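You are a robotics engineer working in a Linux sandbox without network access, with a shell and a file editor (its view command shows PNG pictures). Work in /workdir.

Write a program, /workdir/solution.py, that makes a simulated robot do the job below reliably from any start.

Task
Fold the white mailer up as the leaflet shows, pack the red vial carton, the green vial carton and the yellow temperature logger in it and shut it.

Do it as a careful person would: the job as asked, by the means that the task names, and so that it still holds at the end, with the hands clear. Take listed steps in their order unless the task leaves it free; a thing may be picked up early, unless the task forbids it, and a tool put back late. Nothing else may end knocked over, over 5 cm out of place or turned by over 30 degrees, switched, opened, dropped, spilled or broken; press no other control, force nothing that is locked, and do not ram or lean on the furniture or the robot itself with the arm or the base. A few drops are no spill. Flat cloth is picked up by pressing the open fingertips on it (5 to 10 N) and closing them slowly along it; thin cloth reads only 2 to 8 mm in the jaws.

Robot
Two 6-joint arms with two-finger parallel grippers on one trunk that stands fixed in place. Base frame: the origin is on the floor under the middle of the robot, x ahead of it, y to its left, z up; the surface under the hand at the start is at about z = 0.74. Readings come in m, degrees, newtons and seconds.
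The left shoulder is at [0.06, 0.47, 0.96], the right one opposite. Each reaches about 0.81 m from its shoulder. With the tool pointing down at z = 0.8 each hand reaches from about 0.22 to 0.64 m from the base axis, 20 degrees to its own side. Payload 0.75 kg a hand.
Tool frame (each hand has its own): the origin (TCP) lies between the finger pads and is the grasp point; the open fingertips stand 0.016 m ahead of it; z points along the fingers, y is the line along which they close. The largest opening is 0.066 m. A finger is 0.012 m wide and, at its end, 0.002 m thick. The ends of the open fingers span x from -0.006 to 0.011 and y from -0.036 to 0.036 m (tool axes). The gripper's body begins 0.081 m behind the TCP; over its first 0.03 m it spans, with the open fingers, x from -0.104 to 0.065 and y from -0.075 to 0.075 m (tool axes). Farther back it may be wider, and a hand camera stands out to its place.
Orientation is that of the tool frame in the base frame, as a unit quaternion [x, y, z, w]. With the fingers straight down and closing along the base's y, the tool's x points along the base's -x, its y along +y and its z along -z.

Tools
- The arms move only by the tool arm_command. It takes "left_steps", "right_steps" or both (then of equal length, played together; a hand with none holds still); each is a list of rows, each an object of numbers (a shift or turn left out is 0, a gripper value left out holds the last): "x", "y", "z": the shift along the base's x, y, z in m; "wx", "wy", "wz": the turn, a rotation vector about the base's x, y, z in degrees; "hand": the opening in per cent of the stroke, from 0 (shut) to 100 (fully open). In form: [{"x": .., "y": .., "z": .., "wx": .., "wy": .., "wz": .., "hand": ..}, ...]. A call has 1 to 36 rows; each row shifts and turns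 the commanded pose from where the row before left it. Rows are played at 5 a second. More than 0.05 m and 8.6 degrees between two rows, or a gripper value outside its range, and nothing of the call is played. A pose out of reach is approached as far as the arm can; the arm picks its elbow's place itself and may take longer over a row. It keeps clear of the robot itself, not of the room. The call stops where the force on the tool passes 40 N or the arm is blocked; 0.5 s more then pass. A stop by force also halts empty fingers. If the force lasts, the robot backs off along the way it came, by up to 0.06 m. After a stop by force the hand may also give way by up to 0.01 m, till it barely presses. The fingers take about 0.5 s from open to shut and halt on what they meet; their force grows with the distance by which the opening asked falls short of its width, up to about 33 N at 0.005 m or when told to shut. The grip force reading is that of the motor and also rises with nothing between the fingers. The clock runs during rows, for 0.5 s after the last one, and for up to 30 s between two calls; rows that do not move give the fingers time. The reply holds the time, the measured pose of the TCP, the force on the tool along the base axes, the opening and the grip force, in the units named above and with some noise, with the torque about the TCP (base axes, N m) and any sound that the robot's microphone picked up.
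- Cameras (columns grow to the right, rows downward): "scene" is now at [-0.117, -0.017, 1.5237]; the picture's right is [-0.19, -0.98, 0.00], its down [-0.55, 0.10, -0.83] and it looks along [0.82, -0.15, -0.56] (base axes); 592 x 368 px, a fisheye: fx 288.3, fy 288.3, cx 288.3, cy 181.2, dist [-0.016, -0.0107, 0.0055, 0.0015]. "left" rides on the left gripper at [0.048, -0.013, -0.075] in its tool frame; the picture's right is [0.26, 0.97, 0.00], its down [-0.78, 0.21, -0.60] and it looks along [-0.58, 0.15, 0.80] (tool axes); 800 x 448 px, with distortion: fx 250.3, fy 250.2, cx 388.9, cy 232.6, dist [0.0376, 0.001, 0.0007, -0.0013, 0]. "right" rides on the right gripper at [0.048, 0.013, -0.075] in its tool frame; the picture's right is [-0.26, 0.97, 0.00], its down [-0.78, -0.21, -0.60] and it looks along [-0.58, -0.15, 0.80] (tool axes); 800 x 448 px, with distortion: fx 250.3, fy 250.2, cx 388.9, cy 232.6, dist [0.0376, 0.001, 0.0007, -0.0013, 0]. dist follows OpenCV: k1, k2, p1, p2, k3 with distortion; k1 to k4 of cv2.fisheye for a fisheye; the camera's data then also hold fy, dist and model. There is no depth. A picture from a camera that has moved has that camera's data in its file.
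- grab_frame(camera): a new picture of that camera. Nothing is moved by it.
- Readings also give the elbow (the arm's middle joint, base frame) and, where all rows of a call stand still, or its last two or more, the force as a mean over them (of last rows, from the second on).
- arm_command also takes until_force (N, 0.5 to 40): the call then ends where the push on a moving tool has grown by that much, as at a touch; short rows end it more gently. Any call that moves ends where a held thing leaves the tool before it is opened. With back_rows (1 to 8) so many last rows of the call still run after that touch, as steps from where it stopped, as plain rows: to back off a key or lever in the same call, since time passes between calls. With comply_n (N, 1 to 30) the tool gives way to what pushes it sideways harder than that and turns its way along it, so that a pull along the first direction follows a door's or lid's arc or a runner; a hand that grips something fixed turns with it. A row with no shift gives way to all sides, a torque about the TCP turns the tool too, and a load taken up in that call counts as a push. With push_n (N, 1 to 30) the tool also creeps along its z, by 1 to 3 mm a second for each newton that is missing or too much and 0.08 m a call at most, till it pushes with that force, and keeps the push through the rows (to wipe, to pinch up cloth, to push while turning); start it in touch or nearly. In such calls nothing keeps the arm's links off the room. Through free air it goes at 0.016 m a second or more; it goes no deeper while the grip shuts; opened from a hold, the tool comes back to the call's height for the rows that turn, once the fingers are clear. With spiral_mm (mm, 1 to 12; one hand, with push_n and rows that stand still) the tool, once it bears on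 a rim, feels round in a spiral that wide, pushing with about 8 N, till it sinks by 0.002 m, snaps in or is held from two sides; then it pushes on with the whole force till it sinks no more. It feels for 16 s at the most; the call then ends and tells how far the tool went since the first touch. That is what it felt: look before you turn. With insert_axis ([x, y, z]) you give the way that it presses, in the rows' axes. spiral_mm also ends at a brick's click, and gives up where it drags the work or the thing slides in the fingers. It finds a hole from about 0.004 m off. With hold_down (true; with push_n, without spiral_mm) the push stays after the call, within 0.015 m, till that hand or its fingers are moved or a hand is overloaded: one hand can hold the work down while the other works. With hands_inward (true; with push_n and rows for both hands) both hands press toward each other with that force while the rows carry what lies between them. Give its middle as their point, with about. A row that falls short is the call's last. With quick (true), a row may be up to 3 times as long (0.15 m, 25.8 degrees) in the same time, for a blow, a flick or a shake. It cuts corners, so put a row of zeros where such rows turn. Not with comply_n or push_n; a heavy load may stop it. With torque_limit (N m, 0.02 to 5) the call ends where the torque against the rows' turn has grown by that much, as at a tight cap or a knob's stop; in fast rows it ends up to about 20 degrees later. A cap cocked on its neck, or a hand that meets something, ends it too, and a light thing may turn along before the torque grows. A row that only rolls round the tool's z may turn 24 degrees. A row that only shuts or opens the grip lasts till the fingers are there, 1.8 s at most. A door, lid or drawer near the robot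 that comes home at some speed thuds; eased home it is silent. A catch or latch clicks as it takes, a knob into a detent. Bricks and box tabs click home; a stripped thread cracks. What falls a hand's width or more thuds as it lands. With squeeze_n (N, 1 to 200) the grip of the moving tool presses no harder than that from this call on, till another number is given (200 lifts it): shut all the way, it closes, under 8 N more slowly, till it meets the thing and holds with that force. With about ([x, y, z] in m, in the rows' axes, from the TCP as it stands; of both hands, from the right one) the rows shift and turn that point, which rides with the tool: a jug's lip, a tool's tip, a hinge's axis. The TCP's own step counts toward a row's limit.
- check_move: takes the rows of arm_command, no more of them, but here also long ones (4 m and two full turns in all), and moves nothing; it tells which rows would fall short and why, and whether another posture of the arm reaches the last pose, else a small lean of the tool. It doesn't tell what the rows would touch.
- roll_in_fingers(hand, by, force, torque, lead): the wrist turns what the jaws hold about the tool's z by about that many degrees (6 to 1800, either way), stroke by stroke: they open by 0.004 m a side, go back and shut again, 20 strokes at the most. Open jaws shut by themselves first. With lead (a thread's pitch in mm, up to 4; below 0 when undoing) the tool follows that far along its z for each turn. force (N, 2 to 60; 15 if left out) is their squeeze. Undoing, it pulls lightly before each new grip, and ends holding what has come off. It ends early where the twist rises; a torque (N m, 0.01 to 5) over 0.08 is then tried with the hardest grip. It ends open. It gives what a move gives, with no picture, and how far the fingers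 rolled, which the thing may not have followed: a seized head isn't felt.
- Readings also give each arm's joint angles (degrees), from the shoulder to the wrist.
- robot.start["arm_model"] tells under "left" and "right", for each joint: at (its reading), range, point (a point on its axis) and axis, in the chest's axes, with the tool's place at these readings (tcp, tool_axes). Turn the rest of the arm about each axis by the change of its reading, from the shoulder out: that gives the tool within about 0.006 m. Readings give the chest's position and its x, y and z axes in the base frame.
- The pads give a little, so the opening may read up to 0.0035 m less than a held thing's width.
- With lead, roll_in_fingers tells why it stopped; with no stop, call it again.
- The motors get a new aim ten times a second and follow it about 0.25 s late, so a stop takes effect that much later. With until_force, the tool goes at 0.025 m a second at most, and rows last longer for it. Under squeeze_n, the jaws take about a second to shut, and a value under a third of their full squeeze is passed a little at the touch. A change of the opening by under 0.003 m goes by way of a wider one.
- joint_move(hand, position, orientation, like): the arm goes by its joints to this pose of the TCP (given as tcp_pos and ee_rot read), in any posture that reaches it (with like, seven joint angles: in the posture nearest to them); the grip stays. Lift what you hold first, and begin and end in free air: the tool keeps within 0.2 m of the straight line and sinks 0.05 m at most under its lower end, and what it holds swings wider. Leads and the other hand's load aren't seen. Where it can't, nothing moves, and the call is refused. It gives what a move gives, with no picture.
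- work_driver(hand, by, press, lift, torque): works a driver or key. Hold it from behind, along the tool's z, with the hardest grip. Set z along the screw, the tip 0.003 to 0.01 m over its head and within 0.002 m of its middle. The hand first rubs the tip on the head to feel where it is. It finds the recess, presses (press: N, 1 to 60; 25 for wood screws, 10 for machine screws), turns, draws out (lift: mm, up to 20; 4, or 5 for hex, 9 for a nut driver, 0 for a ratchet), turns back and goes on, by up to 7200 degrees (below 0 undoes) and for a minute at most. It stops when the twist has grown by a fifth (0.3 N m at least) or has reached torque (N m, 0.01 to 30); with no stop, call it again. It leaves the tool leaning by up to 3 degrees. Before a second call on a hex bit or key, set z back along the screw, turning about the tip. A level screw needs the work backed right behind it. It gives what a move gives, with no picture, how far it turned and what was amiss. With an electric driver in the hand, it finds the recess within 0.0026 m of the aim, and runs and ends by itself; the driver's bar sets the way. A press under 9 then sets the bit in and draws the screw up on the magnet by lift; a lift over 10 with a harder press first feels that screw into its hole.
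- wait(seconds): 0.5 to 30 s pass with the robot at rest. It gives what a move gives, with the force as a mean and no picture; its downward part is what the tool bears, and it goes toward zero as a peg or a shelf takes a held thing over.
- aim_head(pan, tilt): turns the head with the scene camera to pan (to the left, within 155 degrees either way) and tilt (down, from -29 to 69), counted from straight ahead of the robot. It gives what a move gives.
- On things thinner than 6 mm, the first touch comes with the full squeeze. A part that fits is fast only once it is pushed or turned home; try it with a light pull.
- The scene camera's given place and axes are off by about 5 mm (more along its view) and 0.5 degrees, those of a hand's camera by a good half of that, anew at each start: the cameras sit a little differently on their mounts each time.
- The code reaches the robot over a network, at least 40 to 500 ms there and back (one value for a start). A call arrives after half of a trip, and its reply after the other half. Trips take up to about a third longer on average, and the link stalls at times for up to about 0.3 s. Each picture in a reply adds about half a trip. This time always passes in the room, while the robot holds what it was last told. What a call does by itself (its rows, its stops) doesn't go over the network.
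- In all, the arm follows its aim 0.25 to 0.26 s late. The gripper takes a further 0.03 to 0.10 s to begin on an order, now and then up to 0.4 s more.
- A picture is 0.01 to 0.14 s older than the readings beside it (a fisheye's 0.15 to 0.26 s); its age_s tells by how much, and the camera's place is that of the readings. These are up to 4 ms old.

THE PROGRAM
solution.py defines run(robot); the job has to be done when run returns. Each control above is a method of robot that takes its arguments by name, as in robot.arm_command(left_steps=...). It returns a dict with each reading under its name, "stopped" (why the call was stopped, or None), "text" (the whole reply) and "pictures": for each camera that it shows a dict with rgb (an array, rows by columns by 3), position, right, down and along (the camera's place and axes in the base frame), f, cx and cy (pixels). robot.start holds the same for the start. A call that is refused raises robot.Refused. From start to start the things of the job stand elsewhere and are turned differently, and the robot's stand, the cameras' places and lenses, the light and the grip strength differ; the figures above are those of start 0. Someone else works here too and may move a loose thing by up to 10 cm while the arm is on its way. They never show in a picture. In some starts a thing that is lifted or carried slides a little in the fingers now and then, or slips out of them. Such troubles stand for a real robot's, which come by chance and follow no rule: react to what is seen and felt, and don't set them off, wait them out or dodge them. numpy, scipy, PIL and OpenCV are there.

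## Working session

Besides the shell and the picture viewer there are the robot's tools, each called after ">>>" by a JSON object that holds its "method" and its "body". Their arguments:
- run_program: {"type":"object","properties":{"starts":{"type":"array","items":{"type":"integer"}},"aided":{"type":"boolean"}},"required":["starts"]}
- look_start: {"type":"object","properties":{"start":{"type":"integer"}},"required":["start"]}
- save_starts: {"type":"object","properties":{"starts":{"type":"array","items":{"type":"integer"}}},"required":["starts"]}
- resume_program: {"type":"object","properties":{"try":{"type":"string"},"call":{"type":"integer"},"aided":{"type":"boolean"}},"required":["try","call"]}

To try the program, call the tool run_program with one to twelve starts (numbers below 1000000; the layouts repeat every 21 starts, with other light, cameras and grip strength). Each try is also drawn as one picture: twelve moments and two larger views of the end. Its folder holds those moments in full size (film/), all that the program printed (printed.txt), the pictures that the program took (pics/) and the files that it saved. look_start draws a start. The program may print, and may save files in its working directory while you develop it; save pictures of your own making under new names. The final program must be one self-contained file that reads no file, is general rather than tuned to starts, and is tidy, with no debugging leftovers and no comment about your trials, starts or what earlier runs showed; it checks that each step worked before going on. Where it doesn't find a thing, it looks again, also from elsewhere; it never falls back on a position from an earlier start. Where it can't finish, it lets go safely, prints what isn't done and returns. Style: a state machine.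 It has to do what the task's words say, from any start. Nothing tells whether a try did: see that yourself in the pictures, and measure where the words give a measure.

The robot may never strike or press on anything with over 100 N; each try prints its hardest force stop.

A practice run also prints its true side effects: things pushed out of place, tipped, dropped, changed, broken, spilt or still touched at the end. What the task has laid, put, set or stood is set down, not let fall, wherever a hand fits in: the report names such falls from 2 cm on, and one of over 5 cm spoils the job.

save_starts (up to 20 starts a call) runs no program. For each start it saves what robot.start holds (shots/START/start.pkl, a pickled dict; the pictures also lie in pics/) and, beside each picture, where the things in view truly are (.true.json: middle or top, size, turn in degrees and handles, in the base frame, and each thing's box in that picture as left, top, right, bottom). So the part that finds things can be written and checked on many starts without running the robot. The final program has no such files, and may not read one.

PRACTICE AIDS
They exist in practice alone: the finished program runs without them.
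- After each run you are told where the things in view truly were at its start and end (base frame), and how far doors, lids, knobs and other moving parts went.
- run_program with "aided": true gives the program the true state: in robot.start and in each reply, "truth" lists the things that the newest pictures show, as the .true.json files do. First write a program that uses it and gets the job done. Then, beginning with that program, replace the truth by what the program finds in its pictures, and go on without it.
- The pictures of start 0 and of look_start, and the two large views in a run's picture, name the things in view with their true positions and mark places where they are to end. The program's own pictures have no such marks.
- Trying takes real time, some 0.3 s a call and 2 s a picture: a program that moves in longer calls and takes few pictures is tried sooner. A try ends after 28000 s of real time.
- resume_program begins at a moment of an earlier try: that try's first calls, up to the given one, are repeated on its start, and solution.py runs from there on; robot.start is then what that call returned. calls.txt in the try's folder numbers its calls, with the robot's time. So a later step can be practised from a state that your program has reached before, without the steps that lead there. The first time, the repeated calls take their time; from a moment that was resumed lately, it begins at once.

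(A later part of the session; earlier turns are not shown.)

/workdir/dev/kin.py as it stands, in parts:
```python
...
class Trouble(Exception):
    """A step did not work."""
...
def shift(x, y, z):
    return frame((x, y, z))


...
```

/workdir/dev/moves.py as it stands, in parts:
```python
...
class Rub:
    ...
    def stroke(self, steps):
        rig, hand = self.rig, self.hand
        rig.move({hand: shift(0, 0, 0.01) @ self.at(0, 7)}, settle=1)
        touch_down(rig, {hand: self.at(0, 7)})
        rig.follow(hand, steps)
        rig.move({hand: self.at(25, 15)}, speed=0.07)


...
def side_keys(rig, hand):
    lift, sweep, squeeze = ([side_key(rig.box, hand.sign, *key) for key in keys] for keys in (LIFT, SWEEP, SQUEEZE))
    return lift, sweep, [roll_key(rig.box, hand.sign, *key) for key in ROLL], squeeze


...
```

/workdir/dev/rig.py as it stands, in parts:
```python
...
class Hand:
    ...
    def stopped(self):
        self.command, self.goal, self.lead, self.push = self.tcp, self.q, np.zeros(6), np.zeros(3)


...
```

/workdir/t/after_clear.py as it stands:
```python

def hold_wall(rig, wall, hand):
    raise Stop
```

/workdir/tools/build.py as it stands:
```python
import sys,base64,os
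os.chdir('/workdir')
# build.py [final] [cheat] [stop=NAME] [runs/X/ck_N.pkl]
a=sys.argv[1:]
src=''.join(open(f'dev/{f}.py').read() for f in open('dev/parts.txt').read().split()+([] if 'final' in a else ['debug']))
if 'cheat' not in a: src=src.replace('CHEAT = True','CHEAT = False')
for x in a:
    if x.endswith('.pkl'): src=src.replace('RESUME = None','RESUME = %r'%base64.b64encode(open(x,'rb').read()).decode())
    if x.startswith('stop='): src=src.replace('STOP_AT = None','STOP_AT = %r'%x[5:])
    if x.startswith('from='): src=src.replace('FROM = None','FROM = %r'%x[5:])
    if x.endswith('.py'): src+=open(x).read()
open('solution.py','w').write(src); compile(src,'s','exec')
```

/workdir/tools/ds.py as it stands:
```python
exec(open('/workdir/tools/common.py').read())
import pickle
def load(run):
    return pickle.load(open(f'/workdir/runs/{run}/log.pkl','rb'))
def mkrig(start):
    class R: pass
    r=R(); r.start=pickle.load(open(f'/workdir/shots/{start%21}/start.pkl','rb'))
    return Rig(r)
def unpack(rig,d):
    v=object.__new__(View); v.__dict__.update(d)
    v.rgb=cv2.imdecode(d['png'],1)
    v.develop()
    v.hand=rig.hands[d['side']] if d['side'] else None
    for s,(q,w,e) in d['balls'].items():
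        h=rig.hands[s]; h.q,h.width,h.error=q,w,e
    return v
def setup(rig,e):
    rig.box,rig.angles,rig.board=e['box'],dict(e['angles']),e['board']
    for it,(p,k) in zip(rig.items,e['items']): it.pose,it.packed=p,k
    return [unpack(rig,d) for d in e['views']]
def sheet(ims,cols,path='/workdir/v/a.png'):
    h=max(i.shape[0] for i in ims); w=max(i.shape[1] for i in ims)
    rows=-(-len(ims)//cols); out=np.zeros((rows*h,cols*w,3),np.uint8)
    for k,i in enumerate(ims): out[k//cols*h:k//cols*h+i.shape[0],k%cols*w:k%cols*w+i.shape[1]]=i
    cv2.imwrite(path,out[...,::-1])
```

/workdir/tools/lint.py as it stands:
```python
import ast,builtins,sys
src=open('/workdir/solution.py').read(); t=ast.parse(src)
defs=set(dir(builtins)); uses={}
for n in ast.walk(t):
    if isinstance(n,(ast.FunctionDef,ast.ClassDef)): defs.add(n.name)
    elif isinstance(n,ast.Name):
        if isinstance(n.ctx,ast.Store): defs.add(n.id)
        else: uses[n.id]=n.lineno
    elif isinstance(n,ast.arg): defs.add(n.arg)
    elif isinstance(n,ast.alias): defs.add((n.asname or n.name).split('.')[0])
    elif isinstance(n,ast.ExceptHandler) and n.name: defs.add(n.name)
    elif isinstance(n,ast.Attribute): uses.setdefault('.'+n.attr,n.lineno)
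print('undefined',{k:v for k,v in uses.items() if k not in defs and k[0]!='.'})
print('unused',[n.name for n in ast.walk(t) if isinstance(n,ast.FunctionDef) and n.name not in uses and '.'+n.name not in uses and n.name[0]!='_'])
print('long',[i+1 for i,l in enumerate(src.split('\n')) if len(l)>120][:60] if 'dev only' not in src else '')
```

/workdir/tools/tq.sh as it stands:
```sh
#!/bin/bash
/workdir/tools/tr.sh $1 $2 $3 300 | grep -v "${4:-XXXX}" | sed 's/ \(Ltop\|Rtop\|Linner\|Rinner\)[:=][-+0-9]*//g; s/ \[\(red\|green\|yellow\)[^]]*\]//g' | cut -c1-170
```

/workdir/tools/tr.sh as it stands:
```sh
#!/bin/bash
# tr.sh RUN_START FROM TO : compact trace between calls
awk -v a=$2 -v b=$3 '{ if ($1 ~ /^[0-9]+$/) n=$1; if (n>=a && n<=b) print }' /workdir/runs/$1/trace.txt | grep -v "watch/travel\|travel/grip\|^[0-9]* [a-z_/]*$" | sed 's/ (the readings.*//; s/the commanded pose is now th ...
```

```bash
cd /workdir; cat $(ls -d runs/119_*)/trace.txt | cut -c1-170 | tail -n +9 | head -48
```

```text
  #0 q0.97 box 335,-43,-12 moved -0,0,-0 front=1 back=0 lid=-0 tuck=0 Lfe=1 Lbe=0 Louter=1 Ltop=-2 Linner=1 Lwing=0 Rfe=2 Rbe=1 Router=1 Rtop=0 Rinner=-1 Rwing=1 ERR -0,-
146 approach/travel R -14,-284,59 off -71,0,-147 F -6,-7,4 w66.0
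  #1 item yello sure=False moved 81 ERR -1,-1,0
148 travel/grip R -14,-284,59 off 1,0,-0 F -4,-6,3 w40.1
149 approach/travel R -34,-309,77 off -19,-25,17 F -6,-3,3 w40.1
  #2 item yello sure=True moved 2 ERR 0,-3,-2
151 draw_out/grip R -34,-309,77 off 0,1,0 F -1,-1,2 w0.0
152 make_ready/draw_out R -87,-319,29 off 2,1,-1 F 5,1,3 w0.0
153 draw_out/settle R -89,-320,28 off -0,0,-2 F 4,1,4 w0.0
154 draw_out/settle R -90,-320,29 off -1,-1,-1 F 6,2,-9 w0.0
155 draw_out/touch_down R -91,-320,23 off 1,1,-1 F 4,1,3 w0.0
156 draw_out/touch_down L -59,285,207 off 1,1,1 F 2,-0,-1 w65.9 R -92,-319,19 off 1,1,-1 F -5,-3,9 w0.0
157 draw_out/touch_down R -92,-319,18 off 1,1,1 F -6,-4,16 w0.0
158 draw_out/bear_down
159 draw_out/bear_down L -59,285,207 off 1,1,1 F 0,-0,-1 w65.9
160 draw_out/bear_down
161 make_ready/draw_out R 5,-300,21 off -1,0,2 F -12,-2,13 w0.0 [yellow 281,-338,9,-106,0]
162 make_ready/draw_out R 26,-297,85 off -0,-1,-4 F -2,0,-6 w0.0
163 watch/travel R 57,-284,203 off 31,12,114 F 9,-2,-4 w0.0
164 travel/grip R 58,-284,204 off 1,0,1 F 8,-1,-3 w65.8
  #3 q0.95 box 334,-43,-12 moved -0,-0,-0  ERR -0,-2,-0.5 
168 travel/grip L -59,285,207 off 1,1,1 F 1,-1,-1 w65.9 R 57,-283,204 off 0,1,1 F 9,-2,-3 w56.0
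169 approach/travel R 76,-335,124 off 19,-51,-80 F -7,2,2 w56.0
170 approach/travel R 3,-319,72 off -74,17,-51 F 10,2,-5 w56.0
  #4 item yello sure=True moved 4 ERR 3,-3,-1
172 approach/travel R 84,-382,152 off 82,-63,80 F 1,-0,-8 w56.0
173 approach/travel R 3,-288,75 off -81,94,-77 F -7,-7,1 w56.0
  #5 item yello sure=True moved 4 ERR -0,-1,-0
175 take_along/descend R 7,-294,31 off 0,0,1 F 2,2,4 w56.0
176 take_along/descend R 8,-296,19 off 1,1,0 F 2,3,5 w56.0
177 take_along/descend R 8,-297,14 off 1,1,0 F 2,2,5 w56.0
178 take_along/descend R 8,-298,9 off 1,1,0 F 2,3,5 w56.0
179 take_along/grip R 8,-299,9 off 1,1,-0 F 1,2,7 w34.9 [yellow 284,-339,9,-106,0]
180 carry/take_along R 17,-364,51 off 2,2,2 F 7,6,-5 w34.9 [yellow 280,-404,51,-90,0]
181 take_along/descend R 17,-366,32 off 1,1,1 F 3,3,6 w34.9 [yellow 279,-405,32,-90,0]
182 descend/settle R 15,-367,30 off -1,-1,-1 F -2,-1,2 w34.9 [yellow 277,-407,30,-90,0]
183 descend/settle R 16,-366,33 off 1,1,2 F 6,3,-8 w34.9 [yellow 279,-405,33,-90,0]
184 take_along/descend R 16,-365,19 off 1,1,0 F 3,2,5 w34.9 [yellow 279,-405,19,-89,0]
185 take_along/descend R 16,-365,14 off 1,1,0 F 3,0,4 w34.9 [yellow 279,-405,15,-89,0]
186 take_along/descend R 16,-365,9 off 0,1,0 F 1,0,5 w34.9 [yellow 278,-405,9,-89,0]
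187 set_free/grip R 16,-366,8 off 1,0,-1 F -1,1,2 w40.1
188 take_along/set_free R 17,-364,35 off 1,2,1 F -2,-2,-9 w40.1
189 take_along/set_free R 14,-358,94 off 0,1,1 F 0,-1,-8 w40.1
190 watch/travel R 55,-285,206 off 41,75,115 F -7,2,1 w40.1
191 travel/grip R 55,-285,205 off 0,-0,-0 F -4,3,-1 w66.2
  #6 q0.96 box 335,-43,-12 moved 0,0,0  ERR -0,-2,-0.5 
```

```bash
cd /workdir; cat t/after_clear.py > t/relax.py; cat >> t/relax.py <<'EOF'

_has_room, _low = has_room, low_grips
def has_room(route, width): return _has_room([shift(0.004, 0, 0) @ t for t in route], width)
def low_grips(item): return [g for g in _low(item) if len(g) == 3]
def set_aside(*a): raise Stop
EOF
python3 tools/build.py runs/102_start79/ck_135.pkl t/relax.py
```

```text
(no output)
```

>>> {"method": "resume_program", "body": {"try": "102_start79", "call": 135, "aided": true}}

```text
start 79: the program ran to its end; ended at 247 s after 52 calls; force stops 0; side effects: none; picture: runs/120_start79/film.png
truly, at the start (base frame, m): white mailer middle [0.321, -0.103, 0.741], turned -108.0 degrees; red vial carton middle [0.245, 0.258, 0.756], turned -95.0 degrees; white mailer inside top [0.325, -0.104, 0.743], turned -108.0 degrees; green vial carton middle [0.493, 0.272, 0.756], turned -64.0 degrees; yellow temperature logger middle [0.253, -0.377, 0.749], turned -103.0 degrees; white mailer right back ear middle [0.367, -0.237, 0.741], turned to 0.0 degrees (shut 90.0, open 0.0); white mailer back wall middle [0.403, -0.129, 0.741], turned to -0.0 degrees (shut 90.0, open 0.0); white mailer right outer wall middle [0.283, -0.222, 0.741], turned to -0.0 degrees (shut 90.0, open 0.0); white mailer right lid wing middle [0.451, -0.255, 0.741], turned to 0.0 degrees (shut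 90.0, open 0.0); white mailer lid middle [0.483, -0.154, 0.741], turned to -0.0 degrees (shut 90.0, open 0.0); white mailer right wall top middle [0.273, -0.255, 0.741], turned to 0.0 degrees (shut 90.0, open 0.0); white mailer right inner wall middle [0.262, -0.288, 0.741], turned to 0.0 degrees (shut 90.0, open 0.0); white mailer left back ear middle [0.436, -0.02, 0.741], turned to 0.0 degrees (shut 90.0, open 0.0); white mailer front wall middle [0.24, -0.077, 0.741], turned to 0.0 degrees (shut 90.0, open 0.0); white mailer tuck flap middle [0.559, -0.179, 0.741], turned to -0.0 degrees (shut 90.0, open 0.0); white mailer left lid wing middle [0.515, -0.054, 0.741], turned to 0.0 degrees (shut 90.0, open 0.0)
truly, at the end (base frame, m): white mailer middle [0.335, -0.042, 0.741], turned -101.0 degrees; red vial carton middle [0.262, 0.31, 0.756], turned -180.0 degrees; white mailer inside top [0.339, -0.042, 0.743], turned -101.0 degrees; green vial carton middle [0.527, 0.314, 0.756], turned 0.0 degrees; yellow temperature logger middle [0.281, -0.339, 0.749], turned -106.0 degrees; white mailer right inner wall middle [0.297, -0.232, 0.742], turned to -0.0 degrees (shut 90.0, open 0.0); white mailer left inner wall middle [0.373, 0.149, 0.742], turned to -0.0 degrees (shut 90.0, open 0.0); white mailer right wall top middle [0.304, -0.198, 0.742], turned to -0.0 degrees (shut 90.0, open 0.0); white mailer left wall top middle [0.366, 0.115, 0.742], turned to -0.0 degrees (shut 90.0, open 0.0); white mailer right outer wall middle [0.311, -0.164, 0.742], turned to 0.0 degrees (shut 90.0, open 0.0); white mailer right back ear middle [0.395, -0.17, 0.742], turned to 0.0 degrees (shut 90.0, open 0.0); white mailer left outer wall middle [0.36, 0.081, 0.742],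 turned to 0.0 degrees (shut 90.0, open 0.0); white mailer left front ear middle [0.275, 0.086, 0.742], turned to 0.0 degrees (shut 90.0, open 0.0); white mailer right lid wing middle [0.481, -0.178, 0.742], turned to 0.1 degrees (shut 90.0, open 0.0); white mailer right front ear middle [0.23, -0.137, 0.742], turned to 0.0 degrees (shut 90.0, open 0.0); white mailer left back ear middle [0.44, 0.054, 0.742], turned to 0.0 degrees (shut 90.0, open 0.0)
truly, parts that move: white mailer right back ear turns from 90 (shut) to 0 (open) degrees: 0 at the start, 0 to 0 on the way, 0 at the end; white mailer back wall turns from 90 (shut) to 0 (open) degrees: -0 at the start, -0 to -0 on the way, 0 at the end; white mailer right outer wall turns from 90 (shut) to 0 (open) degrees: -0 at the start, -0 to -0 on the way, 0 at the end; white mailer right lid wing turns from 90 (shut) to 0 (open) degrees: 0 at the start, 0 to 0.1 on the way, 0.1 at the end; white mailer lid turns from 90 (shut) to 0 (open) degrees: -0 at the start, -0 to -0 on the way, -0 at the end; white mailer right wall top turns from 90 (shut) to 0 (open) degrees: 0 at the start, 0 to 0 on the way, -0 at the end; white mailer right inner wall turns from 90 (shut) to 0 (open) degrees: 0 at the start, 0 to 0 on the way, -0 at the end; white mailer left back ear turns from 90 (shut) to 0 (open) degrees: 0 at the start, 0 to 0 on the way, 0 at the end
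@135 back wall: out of reach
@157 END back wall 187 Rbe=0 back=0 Router=0 Rwing=0 lid=-0 Rtop=-0 Rinner=-0 Lbe=0 front=0 tuck=-0 Lwing=0 Linner=-0 Rfe=0 Louter=0 Ltop=-0 Lfe=0 cpu 13
```

```bash
cd /workdir; cat $(ls -d runs/120_*)/trace.txt | cut -c1-170 | tail -n +9 | head -40
```

```text
  #0 q0.96 box 335,-43,-12 moved -0,0,-0 front=1 back=0 lid=-0 tuck=0 Lfe=1 Lbe=0 Louter=1 Ltop=-2 Linner=1 Lwing=0 Rfe=2 Rbe=1 Router=1 Rtop=0 Rinner=-1 Rwing=1 ERR -0,-
146 approach/travel R 41,-368,68 off -15,-84,-138 F -10,0,3 w66.0
  #1 item yello sure=False moved 80 ERR 4,-1,-2
148 approach/travel R -38,-355,65 off -79,13,-3 F 7,-2,-5 w66.0
  #2 item yello sure=True moved 0 ERR 4,-1,-3
150 approach/travel R -34,-310,68 off 4,46,3 F -8,-4,2 w66.0
  #3 item yello sure=True moved 0 ERR 3,-1,-3
152 take_along/descend R -63,-314,35 off 2,1,-1 F 4,1,3 w66.0
153 descend/settle R -65,-315,35 off -1,1,-1 F 9,2,-7 w66.0
154 descend/settle R -65,-317,35 off -0,-1,-1 F 6,3,-9 w66.0
155 take_along/descend R -72,-316,27 off 1,2,-0 F 5,0,4 w66.0
156 take_along/descend R -74,-317,24 off 2,1,-0 F 4,0,4 w66.0
<157> take_along/descend right hand out of reach, approached as far as the arm can: row 1 (row 1: the arm would meet the robot's body; short by 0.005 m and 0.0 degrees)
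157 take_along/descend
!! out of reach
== back wall @157 t205
158 back_off/resume L -60,285,206 off -1,0,-1 F -1,1,-3 w65.9
159 back_off/resume
160 back_off/grip
161 recover/back_off R -26,-307,76 off 0,-1,-0 F -3,-0,-7 w66.0
162 recover/back_off R -24,-307,105 off 2,-1,-1 F -1,0,-7 w66.0
163 watch/travel R 57,-283,203 off 83,23,98 F 10,-2,-4 w66.0
  #4 q0.96 box 335,-43,-12 moved 0,-0,0 front=1 back=0 lid=-0 tuck=0 Lfe=0 Lbe=0 Louter=1 Ltop=-2 Linner=1 Lwing=0 Rfe=2 Rbe=1 Router=0 Rtop=0 Rinner=-0 Rwing=1 ERR -0,-2
167 approach/travel L -59,285,208 off 0,0,1 F 3,0,-0 w65.9 R -33,-309,68 off -90,-26,-136 F -9,-4,3 w66.0
  #5 item yello sure=True moved 0 ERR 3,-1,-4
169 travel/grip R -34,-310,68 off -0,-1,-0 F -8,-3,3 w39.9
170 approach/travel R -36,-313,77 off -2,-4,9 F -7,-2,3 w39.9
  #6 item yello sure=True moved 3 ERR 0,-2,-1
172 draw_out/grip R -35,-313,77 off 0,-0,0 F -8,-3,3 w0.0
173 make_ready/draw_out R -87,-319,30 off 2,1,-0 F 4,-0,4 w0.0
174 draw_out/settle R -90,-318,29 off -1,1,-1 F 8,3,-8 w0.0
175 draw_out/settle R -87,-319,29 off 2,1,-1 F -7,-2,3 w0.0
176 draw_out/touch_down R -91,-319,22 off 1,2,-2 F 5,1,4 w0.0
177 draw_out/touch_down L -60,285,208 off -0,0,1 F 2,0,-1 w65.9 R -92,-319,19 off 1,1,-1 F -5,-3,7 w0.0
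178 draw_out/touch_down
179 draw_out/bear_down R -92,-319,21 off 0,2,2 F -7,-5,21 w0.0
180 draw_out/bear_down
181 make_ready/draw_out L -60,285,208 off -0,0,1 F 0,-1,-1 w65.9 R 5,-300,21 off -2,-0,2 F -12,-3,16 w0.0 [yellow 281,-338,9,-106,0]
182 make_ready/draw_out R 26,-297,86 off 0,-1,-3 F -2,0,-7 w0.0
183 watch/travel L -60,285,208 off -0,0,1 F 1,-1,-1 w65.9 R 57,-284,203 off 31,12,114 F 9,-2,-4 w0.0
```

```bash
cd /workdir; sed -i '/^def has_room/d' t/relax.py; python3 tools/build.py runs/102_start81/ck_71.pkl t/relax.py
```

```text
(no output)
```

>>> {"method": "resume_program", "body": {"try": "102_start81", "call": 71, "aided": true}}

```text
start 81: the program ran to its end; ended at 142 s after 33 calls; force stops 0; side effects: none; picture: runs/121_start81/film.png
truly, at the start (base frame, m): white mailer middle [0.273, -0.002, 0.741], turned -81.0 degrees; red vial carton middle [0.236, 0.288, 0.756], turned -62.0 degrees; white mailer inside top [0.277, -0.001, 0.743], turned -81.0 degrees; green vial carton middle [0.353, 0.308, 0.756], turned -100.0 degrees; yellow temperature logger middle [0.265, -0.378, 0.749], turned -57.0 degrees; white mailer right back ear middle [0.374, -0.101, 0.741], turned to 0.0 degrees (shut 90.0, open 0.0); white mailer right lid wing middle [0.457, -0.079, 0.741], turned to 0.0 degrees (shut 90.0, open 0.0); white mailer right outer wall middle [0.292, -0.125, 0.741], turned to -0.0 degrees (shut 90.0, open 0.0); white mailer right wall top middle [0.298, -0.16, 0.741], turned to 0.0 degrees (shut 90.0, open 0.0); white mailer right inner wall middle [0.303, -0.194, 0.741], turned to 0.0 degrees (shut 90.0, open 0.0); white mailer back wall middle [0.357, 0.012, 0.741], turned to -0.0 degrees (shut 90.0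, open 0.0); white mailer lid middle [0.44, 0.025, 0.741], turned to -0.0 degrees (shut 90.0, open 0.0); white mailer tuck flap middle [0.519, 0.038, 0.741], turned to -0.0 degrees (shut 90.0, open 0.0); white mailer right front ear middle [0.207, -0.127, 0.741], turned to -0.0 degrees (shut 90.0, open 0.0); white mailer left lid wing middle [0.423, 0.129, 0.741], turned to 0.0 degrees (shut 90.0, open 0.0); white mailer front wall middle [0.188, -0.015, 0.741], turned to 0.0 degrees (shut 90.0, open 0.0)
truly, at the end (base frame, m): white mailer middle [0.329, -0.04, 0.741], turned -96.0 degrees; red vial carton middle [0.236, 0.288, 0.756], turned -62.0 degrees; white mailer inside top [0.333, -0.041, 0.743], turned -96.0 degrees; green vial carton middle [0.353, 0.308, 0.756], turned -100.0 degrees; yellow temperature logger middle [0.281, -0.358, 0.749], turned -57.0 degrees; white mailer right inner wall middle [0.309, -0.233, 0.742], turned to -0.0 degrees (shut 90.0, open 0.0); white mailer left inner wall middle [0.35, 0.153, 0.742], turned to -0.0 degrees (shut 90.0, open 0.0); white mailer right wall top middle [0.312, -0.199, 0.742], turned to -0.0 degrees (shut 90.0, open 0.0); white mailer left wall top middle [0.347, 0.118, 0.742], turned to -0.0 degrees (shut 90.0, open 0.0); white mailer right outer wall middle [0.316, -0.165, 0.742], turned to 0.0 degrees (shut 90.0, open 0.0); white mailer left outer wall middle [0.343, 0.084, 0.742], turned to 0.0 degrees (shut 90.0, open 0.0); white mailer right back ear middle [0.401, -0.163, 0.742], turned to 0.0 degrees (shut 90.0, open 0.0); white mailer left front ear middle [0.258, 0.082, 0.742], turned to 0.0 degrees (shut 90.0, open 0.0); white mailer left back ear middle [0.425, 0.064, 0.742], turned to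 0.1 degrees (shut 90.0, open 0.0); white mailer right front ear middle [0.234, -0.144, 0.742], turned to 0.0 degrees (shut 90.0, open 0.0); white mailer right lid wing middle [0.487, -0.163, 0.742], turned to 0.0 degrees (shut 90.0, open 0.0)
truly, parts that move: white mailer right back ear turns from 90 (shut) to 0 (open) degrees: 0 at the start, 0 to 0 on the way, 0 at the end; white mailer right lid wing turns from 90 (shut) to 0 (open) degrees: 0 at the start, 0 to 0 on the way, 0 at the end; white mailer right outer wall turns from 90 (shut) to 0 (open) degrees: -0 at the start, -0 to -0 on the way, 0 at the end; white mailer right wall top turns from 90 (shut) to 0 (open) degrees: 0 at the start, 0 to 0 on the way, -0 at the end; white mailer right inner wall turns from 90 (shut) to 0 (open) degrees: 0 at the start, 0 to 0 on the way, -0 at the end; white mailer back wall turns from 90 (shut) to 0 (open) degrees: -0 at the start, -0 to -0 on the way, 0 at the end; white mailer lid turns from 90 (shut) to 0 (open) degrees: -0 at the start, -0 to -0 on the way, -0 at the end; white mailer tuck flap turns from 90 (shut) to 0 (open) degrees: -0 at the start, -0 to -0 on the way, -0 at the end
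@71 END back wall 104 Rbe=0 Rwing=0 Router=0 Rtop=-0 Rinner=-0 back=0 lid=-0 tuck=-0 Rfe=0 Lwing=0 front=0 Linner=-0 Ltop=-0 Lbe=0 Louter=0 Lfe=0 cpu 6
```

```bash
cd /workdir; cat $(ls -d runs/121_*)/trace.txt | cut -c1-170 | tail -n +7 | head -50
```

```text
77 watch/travel L -28,286,201 off -1,1,-0 F -1,2,-2 w66.2 R 31,-287,203 off 99,40,86 F 10,-1,-4 w14.0
78 travel/grip R 31,-287,203 off 0,-0,0 F 5,-0,-5 w66.2
  #0 q0.97 box 327,-37,-6 moved 0,-0,-0 front=0 back=-0 lid=0 tuck=0 Lfe=1 Lbe=1 Louter=1 Ltop=-2 Linner=1 Lwing=0 Rfe=1 Rbe=0 Router=1 Rtop=-2 Rinner=1 Rwing=0 ERR -2,3,
82 approach/travel L -28,286,201 off 0,0,0 F 1,2,-2 w66.2 R -31,-314,67 off -62,-27,-135 F -8,-3,2 w66.2
  #1 item yello sure=True moved 2 ERR -2,2,1
84 take_along/descend R -60,-325,34 off 1,-1,-1 F 2,0,4 w66.2
85 descend/settle R -61,-324,35 off -1,0,-0 F 6,1,-8 w66.2
86 take_along/descend R -67,-325,27 off 1,2,-0 F 3,1,5 w66.2
87 take_along/descend R -70,-326,23 off 2,2,-1 F 4,1,4 w66.2
88 take_along/descend R -74,-328,19 off 1,1,-1 F 3,0,5 w66.2
89 draw_out/take_along R -82,-319,7 off 2,0,-2 F -3,-4,6 w66.2
90 take_along/grip R -81,-319,7 off 2,1,-2 F -5,-4,7 w59.3 [yellow 203,-358,9,-57,0]
91 draw_out/take_along R -5,-309,14 off -1,1,-1 F -9,-4,3 w59.3 [yellow 280,-356,15,-56,0]
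92 take_along/descend R -5,-310,28 off -1,1,-3 F 7,5,-9 w59.3 [yellow 281,-357,29,-57,0]
93 descend/settle L -27,286,202 off 1,0,1 F 1,0,-2 w66.2 R -5,-311,32 off -1,-1,1 F 6,4,-9 w59.3 [yellow 280,-358,33,-57,1]
94 descend/settle R -3,-310,30 off 1,0,-1 F -8,-2,4 w59.3 [yellow 282,-358,31,-57,0]
95 take_along/descend L -27,286,202 off 1,0,1 F 0,0,-0 w66.2 R -3,-310,19 off 1,0,-0 F -5,-3,4 w59.3 [yellow 282,-358,20,-57,0]
96 take_along/descend R -2,-310,14 off 1,1,-0 F -5,-2,5 w59.3 [yellow 282,-358,15,-57,0]
97 take_along/descend R -4,-311,9 off 0,-0,-0 F -6,-3,5 w59.3 [yellow 281,-358,10,-57,0]
98 set_free/grip R -3,-311,8 off 1,0,-1 F -6,-2,4 w64.9
99 take_along/set_free R -4,-311,31 off 0,-1,-3 F 9,5,-8 w64.9
100 take_along/set_free R 12,-299,80 off 1,-0,-6 F -1,0,-7 w64.9
101 watch/travel L -27,286,202 off 1,0,1 F 1,-1,-1 w66.2 R 32,-287,203 off 20,11,117 F 9,-1,-5 w64.9
  #2 q0.96 box 327,-38,-6 moved -0,-0,0  ERR -2,2,0.1 
```

```bash
cd /workdir; python3 tools/build.py "stop=set sides" runs/108_start109/ck_455.pkl
```

```text
(no output)
```

>>> {"method": "resume_program", "body": {"try": "108_start109", "call": 455, "aided": true}}

```text
start 109: the program ran to its end; ended at 781 s after 127 calls; force stops 0; side effects: mailer is still touched; mailer right inner is still touched; picture: runs/122_start109/film.png
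truly, at the start (base frame, m): white mailer middle [0.333, -0.034, 0.741], turned -121.0 degrees; red vial carton middle [0.332, 0.261, 0.756], turned -115.0 degrees; white mailer inside top [0.336, -0.036, 0.743], turned -121.0 degrees; green vial carton middle [0.44, 0.279, 0.756], turned -54.0 degrees; yellow temperature logger middle [0.31, -0.356, 0.749], turned -87.0 degrees; white mailer left inner wall middle [0.432, 0.133, 0.741], turned to 0.0 degrees (shut 90.0, open 0.0); white mailer left front ear middle [0.319, 0.107, 0.741], turned to -0.0 degrees (shut 90.0, open 0.0); white mailer left wall top middle [0.415, 0.103, 0.741], turned to 0.0 degrees (shut 90.0, open 0.0); white mailer left outer wall middle [0.397, 0.073, 0.741], turned to -0.0 degrees (shut 90.0, open 0.0); white mailer back wall middle [0.407, -0.078, 0.741], turned to -0.0 degrees (shut 90.0, open 0.0); white mailer right back ear middle [0.347, -0.175, 0.741], turned to 0.0 degrees (shut 90.0, open 0.0); white mailer right outer wall middle [0.269, -0.141, 0.741], turned to -0.0 degrees (shut 90.0, open 0.0); white mailer right wall top middle [0.251, -0.171, 0.741], turned to 0.0 degrees (shut 90.0, open 0.0); white mailer front wall middle [0.26, 0.01, 0.741], turned to 0.0 degrees (shut 90.0, open 0.0); white mailer lid middle [0.479, -0.121, 0.741], turned to -0.0 degrees (shut 90.0, open 0.0); white mailer right lid wing middle [0.425, -0.211, 0.741], turned to 0.0 degrees (shut 90.0, open 0.0)
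truly, at the end (base frame, m): white mailer middle [0.386, -0.038, 0.741], turned -92.0 degrees; red vial carton middle [0.264, 0.311, 0.756], turned 0.0 degrees; white mailer inside top [0.39, -0.039, 0.743], turned -92.0 degrees; green vial carton middle [0.517, 0.322, 0.756], turned -90.0 degrees; yellow temperature logger middle [0.275, -0.404, 0.749], turned -90.0 degrees; white mailer right inner wall middle [0.383, -0.125, 0.775], turned to 99.1 degrees (shut 90.0, open 0.0); white mailer right outer wall middle [0.383, -0.132, 0.773], turned to 89.6 degrees (shut 90.0, open 0.0); white mailer right back ear middle [0.414, -0.13, 0.773], turned to 89.5 degrees (shut 90.0, open 0.0); white mailer right wall top middle [0.383, -0.128, 0.805], turned to 80.2 degrees (shut 90.0, open 0.0); white mailer front wall middle [0.332, -0.036, 0.773], turned to 90.9 degrees (shut 90.0, open 0.0); white mailer back wall middle [0.441, -0.04, 0.773], turned to 87.4 degrees (shut 90.0, open 0.0); white mailer left inner wall middle [0.389, 0.048, 0.775], turned to 99.3 degrees (shut 90.0, open 0.0); white mailer lid middle [0.48, -0.042, 0.841], turned to -43.2 degrees (shut 90.0, open 0.0); white mailer right lid wing middle [0.476, -0.147, 0.841], turned to 1.0 degrees (shut 90.0, open 0.0); white mailer left outer wall middle [0.389, 0.055, 0.773], turned to 89.6 degrees (shut 90.0, open 0.0); white mailer left wall top middle [0.389, 0.052, 0.805], turned to 79.9 degrees (shut 90.0, open 0.0)
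truly, parts that move: white mailer left inner wall turns from 90 (shut) to 0 (open) degrees: 0 at the start, -0.1 to 109.4 on the way, 99.3 at the end; white mailer left front ear turns from 90 (shut) to 0 (open) degrees: -0 at the start, -77.4 to 172 on the way, 89.5 at the end; white mailer left wall top turns from 90 (shut) to 0 (open) degrees: 0 at the start, -0.1 to 98 on the way, 79.9 at the end; white mailer left outer wall turns from 90 (shut) to 0 (open) degrees: -0 at the start, -0.1 to 90.3 on the way, 89.6 at the end; white mailer back wall turns from 90 (shut) to 0 (open) degrees: -0 at the start, -0.1 to 162.1 on the way, 87.4 at the end; white mailer right back ear turns from 90 (shut) to 0 (open) degrees: 0 at the start, -75.8 to 172 on the way, 89.5 at the end; white mailer right outer wall turns from 90 (shut) to 0 (open) degrees: -0 at the start, -4.2 to 90.4 on the way, 89.6 at the end; white mailer right wall top turns from 90 (shut) to 0 (open) degrees: 0 at the start, -0.5 to 98 on the way, 80.2 at the end
END set sides 582 Linner=99 Lfe=90 Ltop=80 Louter=90 back=87 Rbe=90 Router=90 Rtop=80 front=91 lid=-43 Rwing=1 Rinner=99 Lbe=90 tuck=-1 Lwing=3 Rfe=90 cpu 9
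```

```bash
cd /workdir; tools/tq.sh $(basename $(ls -d runs/122_*)) 455 520 "watch\|travel"
```

```text
456 release/leave_inside L 2,40,5 off 1,1,-2 F -1,3,-2 w51.2 R 12,-289,198 off -0,0,0 F -1,0,-1 w65.8 [white 384,-42,1,-93,0] Lfe=90 back=88 Rbe=90 front=92 lid=-45 Lbe=9
457 leave_inside/grip L 2,40,5 off 1,1,-2 F 2,-3,-2 w29.9
459 leave_inside/let_go L 2,65,119 off 1,1,-6 F 7,-9,-4 w29.9
  #0 q0.91 box 384,-41,-2 moved -0,1,0  ERR 1,1,0.3 
468 stand_inside/lower L -4,38,17 off -4,-0,-3 F 1,-1,4 w39.9
469 lower/settle L 1,40,17 off 1,2,-3 F 6,-9,-3 w39.9
470 take_hold/stand_inside L -1,40,5 off -1,2,-5 F -6,7,3 w39.9
471 stand_inside/bear_down L 0,39,4 off 0,1,-1 F -9,12,7 w39.9
472 stand_inside/bear_down L 0,39,4 off 0,1,-1 F -2,2,17 w39.9 [white 385,-44,1,-93,0]
473 stand_inside/bear_down L 0,39,4 off 0,1,-1 F -8,9,23 w39.9
  #1 q0.94 box 385,-43,-3 moved 1,-2,-0  ERR 1,1,0.0 
478 raise_flap/rub_side R 0,-199,16 off 0,-1,1 F -8,-5,4 w65.8
479 rub_side/settle R 2,-197,16 off 2,1,0 F 3,1,4 w65.8
480 rub_side/touch_down R -2,-198,7 off -2,1,-2 F -5,-1,3 w65.8
481 rub_side/touch_down R -3,-198,5 off -3,0,-1 F -5,-2,7 w65.8
482 rub_side/touch_down R -3,-198,5 off -3,1,2 F -4,-2,13 w65.9
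483 rub_side/touch_down R -2,-198,4 off -2,1,5 F -6,-5,26 w66.0
484 raise_flap/rub_side L -1,41,4 off 1,2,-1 F -4,5,26 w39.9 R -2,-152,93 off -2,-1,-3 F -1,-2,-7 w65.6 Router=4
485 raise_flap/rub_side R 0,-190,68 off 0,3,0 F 7,5,-1 w65.6
  #2 q0.94 box 386,-43,-3 moved 0,0,-0 Router=5 ERR 1,0,0.1 
490 raise_flap/lift_side R 0,-225,39 off 0,-2,-1 F -7,-2,5 w65.6
491 lift_side/settle R -0,-222,40 off -0,1,0 F -7,-1,6 w65.6
492 raise_flap/lift_side R 0,-98,93 off 0,-3,-2 F -1,-4,-6 w65.7 Router=66
493 raise_flap/lift_side R -1,-241,70 off -1,-1,-0 F 3,2,3 w0.1
  #3 q0.89 box 386,-42,-3 moved 0,0,-0 Router=30 ERR 1,1,-0.0 
497 lock_side/roll_side R 1,-100,78 off 1,-3,-4 F -7,-6,4 w0.1 Router=84
498 lock_side/roll_side R 6,-76,58 off 6,1,14 F -11,-16,19 w41.4 Router=90
499 lock_side/roll_side R 2,-80,61 off 2,1,1 F 9,7,-4 w38.6 Router=88
500 roll_side/tilt_holder L -2,41,6 off 0,2,-1 F 11,-14,12 w39.3 R 1,-80,62 off 1,1,2 F 8,7,-3 w38.6
501 lock_side/roll_side R -1,-77,45 off -1,-0,-0 F -8,-7,5 w41.3 [white 385,-42,1,-93,0] front=91
502 roll_side/tilt_holder L -2,41,4 off 0,2,-1 F -7,7,22 w39.7 R -1,-77,44 off -1,-0,-0 F -8,-6,4 w41.8
503 lock_side/roll_side L -1,41,4 off 1,2,-1 F -5,7,22 w39.7 R -1,-77,14 off -1,2,1 F -7,-8,5 w34.7
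504 lock_side/draw_tabs_in L -1,41,4 off 1,2,-1 F -4,3,12 w39.8
505 lock_side/draw_tabs_in L -1,41,4 off 1,2,-1 F -6,8,11 w39.7 R 1,-89,14 off 1,3,-4 F 10,14,-7 w8.4 Router=90
508 lock_side/draw_tabs_in R 0,-89,14 off 0,3,-1 F -1,0,14 w8.9
<509> lock_side/draw_tabs_in heard: click, click
509 lock_side/draw_tabs_in R 0,-89,13 off 0,3,-0 F 3,6,18 w8.9
510 lock_side/draw_tabs_in R 1,-89,14 off 0,-0,-3 F -6,-9,-7 w8.9
511 draw_tabs_in/grip R 2,-86,16 off 1,3,-0 F -2,-4,-5 w23.6
512 lock_side/draw_tabs_in R -2,-89,96 off -2,1,-4 F 2,2,-6 w23.6
  #4 q0.94 box 386,-42,-3 moved 1,1,0 Router=90 ERR 1,0,0.0
== left side @518 t700
519 release/leave_inside L -1,40,4 off 1,2,-3 F 5,-7,-2 w39.9
```

```bash
cd /workdir; cat > t/fault_side.py <<'EOF'

_draw, DONE = draw_tabs_in, set()
def draw_tabs_in(rig, hand):
    if hand.side not in DONE:
        DONE.add(hand.side)
        if hand is rig.left: rig.stroke(hand, side_keys(rig, hand)[3][2:4])
        for h in rig.hands.values(): h.stopped()
        raise Trouble('staged')
    return _draw(rig, hand)
EOF
python3 tools/build.py "stop=set sides" runs/108_start109/ck_455.pkl t/fault_side.py
```

```text
(no output)
```

>>> {"method": "resume_program", "body": {"try": "108_start109", "call": 455, "aided": true}}

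```text
start 109: the program ran to its end; ended at 882 s after 202 calls; force stops 0; side effects: mailer is still touched; picture: runs/123_start109/film.png
truly, at the start (base frame, m): white mailer middle [0.333, -0.034, 0.741], turned -121.0 degrees; red vial carton middle [0.332, 0.261, 0.756], turned -115.0 degrees; white mailer inside top [0.336, -0.036, 0.743], turned -121.0 degrees; green vial carton middle [0.44, 0.279, 0.756], turned -54.0 degrees; yellow temperature logger middle [0.31, -0.356, 0.749], turned -87.0 degrees; white mailer left inner wall middle [0.432, 0.133, 0.741], turned to 0.0 degrees (shut 90.0, open 0.0); white mailer left front ear middle [0.319, 0.107, 0.741], turned to -0.0 degrees (shut 90.0, open 0.0); white mailer left wall top middle [0.415, 0.103, 0.741], turned to 0.0 degrees (shut 90.0, open 0.0); white mailer left outer wall middle [0.397, 0.073, 0.741], turned to -0.0 degrees (shut 90.0, open 0.0); white mailer back wall middle [0.407, -0.078, 0.741], turned to -0.0 degrees (shut 90.0, open 0.0); white mailer right back ear middle [0.347, -0.175, 0.741], turned to 0.0 degrees (shut 90.0, open 0.0); white mailer right outer wall middle [0.269, -0.141, 0.741], turned to -0.0 degrees (shut 90.0, open 0.0); white mailer right wall top middle [0.251, -0.171, 0.741], turned to 0.0 degrees (shut 90.0, open 0.0); white mailer front wall middle [0.26, 0.01, 0.741], turned to 0.0 degrees (shut 90.0, open 0.0); white mailer lid middle [0.479, -0.121, 0.741], turned to -0.0 degrees (shut 90.0, open 0.0); white mailer right lid wing middle [0.425, -0.211, 0.741], turned to 0.0 degrees (shut 90.0, open 0.0)
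truly, at the end (base frame, m): white mailer middle [0.384, -0.044, 0.741], turned -91.0 degrees; red vial carton middle [0.264, 0.311, 0.756], turned 0.0 degrees; white mailer inside top [0.388, -0.044, 0.743], turned -91.0 degrees; green vial carton middle [0.517, 0.322, 0.756], turned -90.0 degrees; yellow temperature logger middle [0.275, -0.404, 0.749], turned -90.0 degrees; white mailer right inner wall middle [0.381, -0.13, 0.775], turned to 99.1 degrees (shut 90.0, open 0.0); white mailer right outer wall middle [0.381, -0.137, 0.773], turned to 89.6 degrees (shut 90.0, open 0.0); white mailer right front ear middle [0.351, -0.133, 0.772], turned to 89.5 degrees (shut 90.0, open 0.0); white mailer right back ear middle [0.413, -0.134, 0.773], turned to 89.5 degrees (shut 90.0, open 0.0); white mailer right wall top middle [0.381, -0.134, 0.805], turned to 80.2 degrees (shut 90.0, open 0.0); white mailer front wall middle [0.33, -0.042, 0.773], turned to 90.2 degrees (shut 90.0, open 0.0); white mailer back wall middle [0.44, -0.045, 0.773], turned to 86.3 degrees (shut 90.0, open 0.0); white mailer lid middle [0.48, -0.046, 0.84], turned to -43.0 degrees (shut 90.0, open 0.0); white mailer left outer wall middle [0.386, 0.05, 0.773], turned to 89.6 degrees (shut 90.0, open 0.0); white mailer right lid wing middle [0.477, -0.151, 0.841], turned to 1.0 degrees (shut 90.0, open 0.0); white mailer left wall top middle [0.386, 0.047, 0.805], turned to 79.8 degrees (shut 90.0, open 0.0)
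truly, parts that move: white mailer left inner wall turns from 90 (shut) to 0 (open) degrees: 0 at the start, 0 to 112.5 on the way, 99.5 at the end; white mailer left front ear turns from 90 (shut) to 0 (open) degrees: -0 at the start, -0 to 89.8 on the way, 89.5 at the end; white mailer left wall top turns from 90 (shut) to 0 (open) degrees: 0 at the start, 0 to 98 on the way, 79.8 at the end; white mailer left outer wall turns from 90 (shut) to 0 (open) degrees: -0 at the start, -0 to 90.3 on the way, 89.6 at the end; white mailer back wall turns from 90 (shut) to 0 (open) degrees: -0 at the start, -0 to 88 on the way, 86.3 at the end; white mailer right back ear turns from 90 (shut) to 0 (open) degrees: 0 at the start, 0 to 90.3 on the way, 89.5 at the end; white mailer right outer wall turns from 90 (shut) to 0 (open) degrees: -0 at the start, -0 to 90.4 on the way, 89.6 at the end; white mailer right wall top turns from 90 (shut) to 0 (open) degrees: 0 at the start, 0 to 98.1 on the way, 80.2 at the end
right side: staged
@502 left side: staged
@604 END set sides 657 Linner=100 Lfe=90 Ltop=80 Louter=90 back=86 Rbe=90 Router=90 Rtop=80 front=90 lid=-43 Rwing=1 Rinner=99 Lbe=90 tuck=-1 Lwing=3 Rfe=90 cpu 19
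```

```bash
cd /workdir; tools/tr.sh $(basename $(ls -d runs/123_*)) 497 720 230 | grep -v "watch\|travel\|rub_side\|lift_side\|stand_inside\|lower\|leave_inside"
```

```text
497 lock_side/roll_side R 5,-77,58 off 5,0,13 F -13,-17,20 w41.2 Router=90 Rtop=70 Rinner=22
498 lock_side/roll_side R 2,-80,62 off 2,0,2 F 9,6,-5 w38.0 Router=88 Rtop=67 Rinner=16
499 roll_side/tilt_holder L -3,41,6 off -0,2,-1 F 10,-14,13 w39.3 R 1,-81,63 off 1,-0,3 F 6,4,-4 w38.2 front=90
500 lock_side/roll_side L -3,41,6 off -1,2,-1 F 10,-12,12 w39.2 R -1,-77,46 off -1,0,1 F -8,-6,4 w42.2 Rtop=96
501 roll_side/tilt_holder L -3,41,4 off -0,2,-1 F -8,8,23 w39.7 Rtop=97
502 lock_side/roll_side R -0,-78,13 off -0,1,0 F -8,-10,7 w34.7 Rinner=58
!! staged
== right side @502 t683
503 back_off/resume L -3,41,4 off 0,-0,0 F 4,-5,6 w39.7 R -0,-78,12 off 0,0,-0 F -8,-11,6 w34.9
505 back_off/bear_down R -0,-78,12 off -0,-0,0 F -5,-6,0 w34.6
506 back_off/bear_down L -3,41,4 off -0,0,0 F -0,-2,11 w39.7 R -0,-78,12 off -0,-0,0 F -4,-5,-1 w34.6
507 back_off/grip Rinner=52
508 recover/back_off R -2,-74,78 off -2,-2,-7 F -2,-2,-6 w48.5 Router=71 Rtop=68 Rinner=35
509 recover/back_off R -3,-73,107 off -3,0,-8 F -1,-2,-6 w48.6 Router=50 Rtop=57 Rinner=31
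510 recover/back_off R -4,-72,109 off -4,1,-6 F -2,-2,-6 w48.6
511 back_off/grip L -2,42,5 off 0,1,-1 F 6,-8,-4 w29.9
512 recover/back_off L -4,61,69 off -1,3,-8 F 10,-11,-4 w29.9 [white 385,-42,1,-93,0]
513 recover/back_off L -4,60,97 off -1,3,-9 F -0,-0,-7 w29.9 R -3,-71,111 off -3,2,-5 F 1,1,-5 w48.6
  #4 q0.91 box 385,-40,-2 moved -1,2,0 front=91 back=88 lid=-45 tuck=0 Lfe=88 Lbe=87 Louter=2 Ltop=-0 Linner=-1 Lwing=3 Rfe=89 Rbe=90 Router=49 Rtop=54 Rinner=37 Rwing=1 ERR 0,2,0.2 Rinner:+6
  #5 q0.91 box 387,-42,-3 moved 2,-2,-0  ERR 1,1,0.1 
534 lock_side/roll_side R -1,-83,70 off -1,-4,-3 F -2,-2,-8 w66.0 Router=80
535 lock_side/roll_side R -1,-79,44 off -1,-2,-1 F -8,-7,4 w41.3 Router=86 Rtop=80 Rinner=39
536 lock_side/roll_side L -2,39,4 off -1,-1,-1 F -2,3,20 w40.0 R 0,-79,13 off 0,-0,1 F -6,-9,7 w34.8 Router=89 Rtop=98 Rinner=57
538 draw_tabs_in/draw_tabs_in L -2,38,5 off -0,-2,-0 F -3,3,3 w40.0 R -0,-92,15 off -0,0,-3 F 9,11,-5 w8.5 Rtop=71 Rinner=109
539 draw_tabs_in/grip L -2,38,5 off -1,-3,-0 F -4,5,6 w40.0
540 draw_tabs_in/grip R -1,-93,16 off -1,-1,-2 F 2,3,-5 w8.9 [white 385,-46,2,-93,0]
541 draw_tabs_in/draw_tabs_in Rtop=78 Rinner=102
<542> draw_tabs_in/draw_tabs_in heard: click, click
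542 draw_tabs_in/draw_tabs_in R -1,-93,13 off -1,-1,0 F -5,-6,20 w9.0 Rtop=80 Rinner=100
543 draw_tabs_in/draw_tabs_in L -3,37,5 off -1,-3,-0 F -4,5,9 w40.0 R -2,-93,13 off -1,-0,-4 F 5,4,-5 w9.0
544 draw_tabs_in/grip R -2,-93,13 off -1,-0,-4 F 1,0,0 w23.7
545 draw_tabs_in/draw_tabs_in L -3,37,5 off -1,-3,-0 F -2,4,7 w40.0 R -3,-90,94 off -3,0,-6 F -2,0,-6 w23.7
  #6 q0.93 box 386,-46,-3 moved -1,-3,-0 Router=90 Rtop=90 Rinner=99 ERR 1,0,0.3 
== left side @550 t747
  #7 q0.91 box 384,-44,-2 moved -2,2,0  ERR 1,1,0.4 
  #8 q0.94 box 385,-42,-2 moved 1,2,0  ERR 1,2,0.5 
  #9 q0.93 box 386,-43,-2 moved 0,-1,-0 Louter=1 Ltop=4 Linner=3 ERR 1,2,0.4 
  #10 q0.88 box 386,-42,-2 moved 1,1,-0 Louter=2 Ltop=8 Linner=4 ERR 2,2,0.1 
  #11 q0.79 box 386,-42,-2 moved -1,-0,0 Louter=30 Ltop=8 Linner=7 ERR 1,2,0.3 
599 lock_side/roll_side L 0,99,77 off 0,2,-5 F -7,8,3 w0.0 Ltop=10 Louter=83
600 lock_side/roll_side L 0,76,45 off 0,-1,-0 F -9,7,4 w41.9 Linner=16 Ltop=98 Louter=88
601 lock_side/roll_side L -1,76,12 off -1,-3,-1 F 1,-0,5 w35.4 Linner=58
<602> lock_side/draw_tabs_in stopped in row 3 (left hand): the held thing left the tool; 
602 lock_side/draw_tabs_in L -0,88,14 off -0,-3,-3 F -5,7,0 w17.0 Linner=108 Ltop=70 Louter=90
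!! staged
== left side @604 t816
607 back_off/bear_down R -1,-41,4 off -0,0,0 F -3,-2,-4 w39.8
608 back_off/bear_down R -1,-42,4 off 0,-1,0 F 1,4,2 w39.8
609 back_off/grip L 0,88,13 off 0,-0,-1 F 6,-8,0 w27.9
610 recover/back_off L 1,79,90 off 2,-4,3 F 0,1,-7 w27.9
611 recover/back_off L 0,78,119 off 1,-5,3 F 0,1,-6 w27.9
612 recover/back_off R 0,-41,11 off 2,1,6 F 3,4,-7 w39.8
613 back_off/grip R -0,-40,12 off 1,1,6 F 1,3,-6 w29.9
614 recover/back_off L 0,77,122 off 1,-6,5 F 2,-2,-6 w27.9 R 3,-54,83 off 4,3,6 F 7,7,-5 w29.9
615 recover/back_off R 4,-55,113 off 5,2,6 F 0,-1,-6 w29.9
  #12 q0.89 box 386,-45,-2 moved 1,-2,0 lid=-48 tuck=4 Lfe=82 Lbe=82 Louter=88 Ltop=73 Linner=95 Lwing=3 Router=90 Rwing=2 ERR 1,1,0.4 Linner:-13 Lfe:-8 Lbe:-8
  #13 q0.94 box 386,-45,-2 moved -0,0,0  ERR 1,1,0.6 Linner:-13 Lfe:-8 lid:-5
635 lock_side/straddle_side L -2,81,9 off -2,1,-4 F -10,14,3 w38.0
636 draw_tabs_in/draw_tabs_in R -2,-39,4 off -2,-1,-1 F -3,-3,12 w40.0
637 draw_tabs_in/draw_tabs_in L -3,90,6 off -3,-2,-12 F 12,-20,-2 w8.3 R -2,-38,4 off -2,-0,-1 F -2,-3,14 w39.9 Linner=112 Ltop=68
638 draw_tabs_in/grip R -2,-38,4 off -2,0,-1 F -2,-3,13 w39.9
640 draw_tabs_in/draw_tabs_in L -3,91,6 off -3,-1,-9 F -3,1,7 w9.3
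641 draw_tabs_in/draw_tabs_in L -3,91,4 off -3,-1,-9 F 7,-14,13 w9.3 Linner=106 Ltop=74
642 draw_tabs_in/draw_tabs_in L -3,91,4 off -3,-1,-8 F 6,-12,14 w9.2 Linner=102 Ltop=78
644 draw_tabs_in/grip L -3,94,4 off 1,3,-4 F 5,-4,10 w22.6
645 draw_tabs_in/draw_tabs_in L -3,91,7 off -3,-1,-11 F 12,-20,-3 w8.6 R -2,-37,4 off -2,1,-1 F -2,-0,14 w39.8
646 draw_tabs_in/grip R -2,-37,4 off -2,1,-1 F -1,-2,14 w39.8
647 draw_tabs_in/grip R -2,-37,4 off -2,1,-1 F -0,0,12 w39.8
648 draw_tabs_in/draw_tabs_in L -3,92,6 off -3,-0,-9 F 3,-6,5 w9.1 R -2,-37,4 off -2,1,-1 F -0,1,10 w39.8 [white 384,-44,1,-91,0]
<650> draw_tabs_in/draw_tabs_in heard: click, click
650 draw_tabs_in/draw_tabs_in L -3,92,5 off -3,-0,-7 F -2,2,14 w9.0 Linner=100 Ltop=80
652 draw_tabs_in/grip L -4,92,5 off -1,0,-5 F -6,13,4 w23.6 R -2,-37,4 off -2,1,-1 F -3,-2,12 w39.8
653 draw_tabs_in/draw_tabs_in L 0,91,91 off 0,1,-9 F -1,-0,-6 w23.9 back=86
  #14 q0.93 box 385,-42,-1 moved -2,2,1 Louter=87 Ltop=62 Linner=103 ERR 1,1,0.4 lid:-6
== set sides @657 t881
```

```bash
cd /workdir; python3 tools/build.py final && python3 tools/lint.py; python3 tools/build.py; (timeout 560 python3 tools/dry.py 0,2,4,6,8,10,12,14,16,18,20 0.04 > /tmp/d1.txt 2>&1 &); timeout 560 python3 tools/dry.py 1,3,5,7,9,11,13,15,17,19 0.04 > /tmp/d2.txt 2>&1; sleep 25; cat /tmp/d1.txt /tmp/d2.txt | cut -c1-330
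```

```text
undefined {}
unused []
long [1932]
0 23s 698 r>0.28,0.32,90 g>0.52,0.33,-90 y>0.37,-0.47,180
2 24s 697 r>0.28,0.32,-90 g>0.53,0.31,-0 y>0.37,-0.47,-0
4 22s 698 r>0.27,0.32,90 g>0.52,0.33,-90 y>0.27,-0.40,-90
Traceback (most recent call last):
  File "/workdir/tools/dry.py", line 79, in <module>
    REC.clear(); t=time.time(); dry(s,jit,s)
                                ~~~^^^^^^^^^
  File "/workdir/tools/dry.py", line 66, in dry
    try: step(rig)
         ~~~~^^^^^
  File "steps", line 202, in raise_wall
  File "steps", line 138, in clear_table
  File "steps", line 63, in make_ready
    CARR.clear(); COUNT[0]=0
            ^^^^^^^^^^^^^^^^
  File "/workdir/tools/dry.py", line 41, in draw_out
    rig.target=i; r=_draw(rig,h,i); rig.target=None; CARR.append(f"DRAW{i.name[0]}{int(r)}>{i.pose[0,3]:.2f},{i.pose[1,3]:.2f}"); return r
                                                                                   ~~~^^^
TypeError: int() argument must be a string, a bytes-like object or a real number, not 'NoneType'
1 21s 693 r>0.28,0.32,90 g>0.55,0.31,180 y>0.28,-0.40,-90
3 20s 692 r>0.26,0.31,-0 g>0.52,0.33,-90 y>0.28,-0.41,-90
5 21s 676 r>0.28,0.33,-90 g>0.53,0.31,180
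Traceback (most recent call last):
  File "/workdir/tools/dry.py", line 79, in <module>
    REC.clear(); t=time.time(); dry(s,jit,s)
                                ~~~^^^^^^^^^
  File "/workdir/tools/dry.py", line 66, in dry
    try: step(rig)
         ~~~~^^^^^
  File "steps", line 202, in raise_wall
  File "steps", line 138, in clear_table
  File "steps", line 63, in make_ready
    CARR.clear(); COUNT[0]=0
            ^^^^^^^^^^^^^^^^
  File "/workdir/tools/dry.py", line 41, in draw_out
    rig.target=i; r=_draw(rig,h,i); rig.target=None; CARR.append(f"DRAW{i.name[0]}{int(r)}>{i.pose[0,3]:.2f},{i.pose[1,3]:.2f}"); return r
                                                                                   ~~~^^^
TypeError: int() argument must be a string, a bytes-like object or a real number, not 'NoneType'
```

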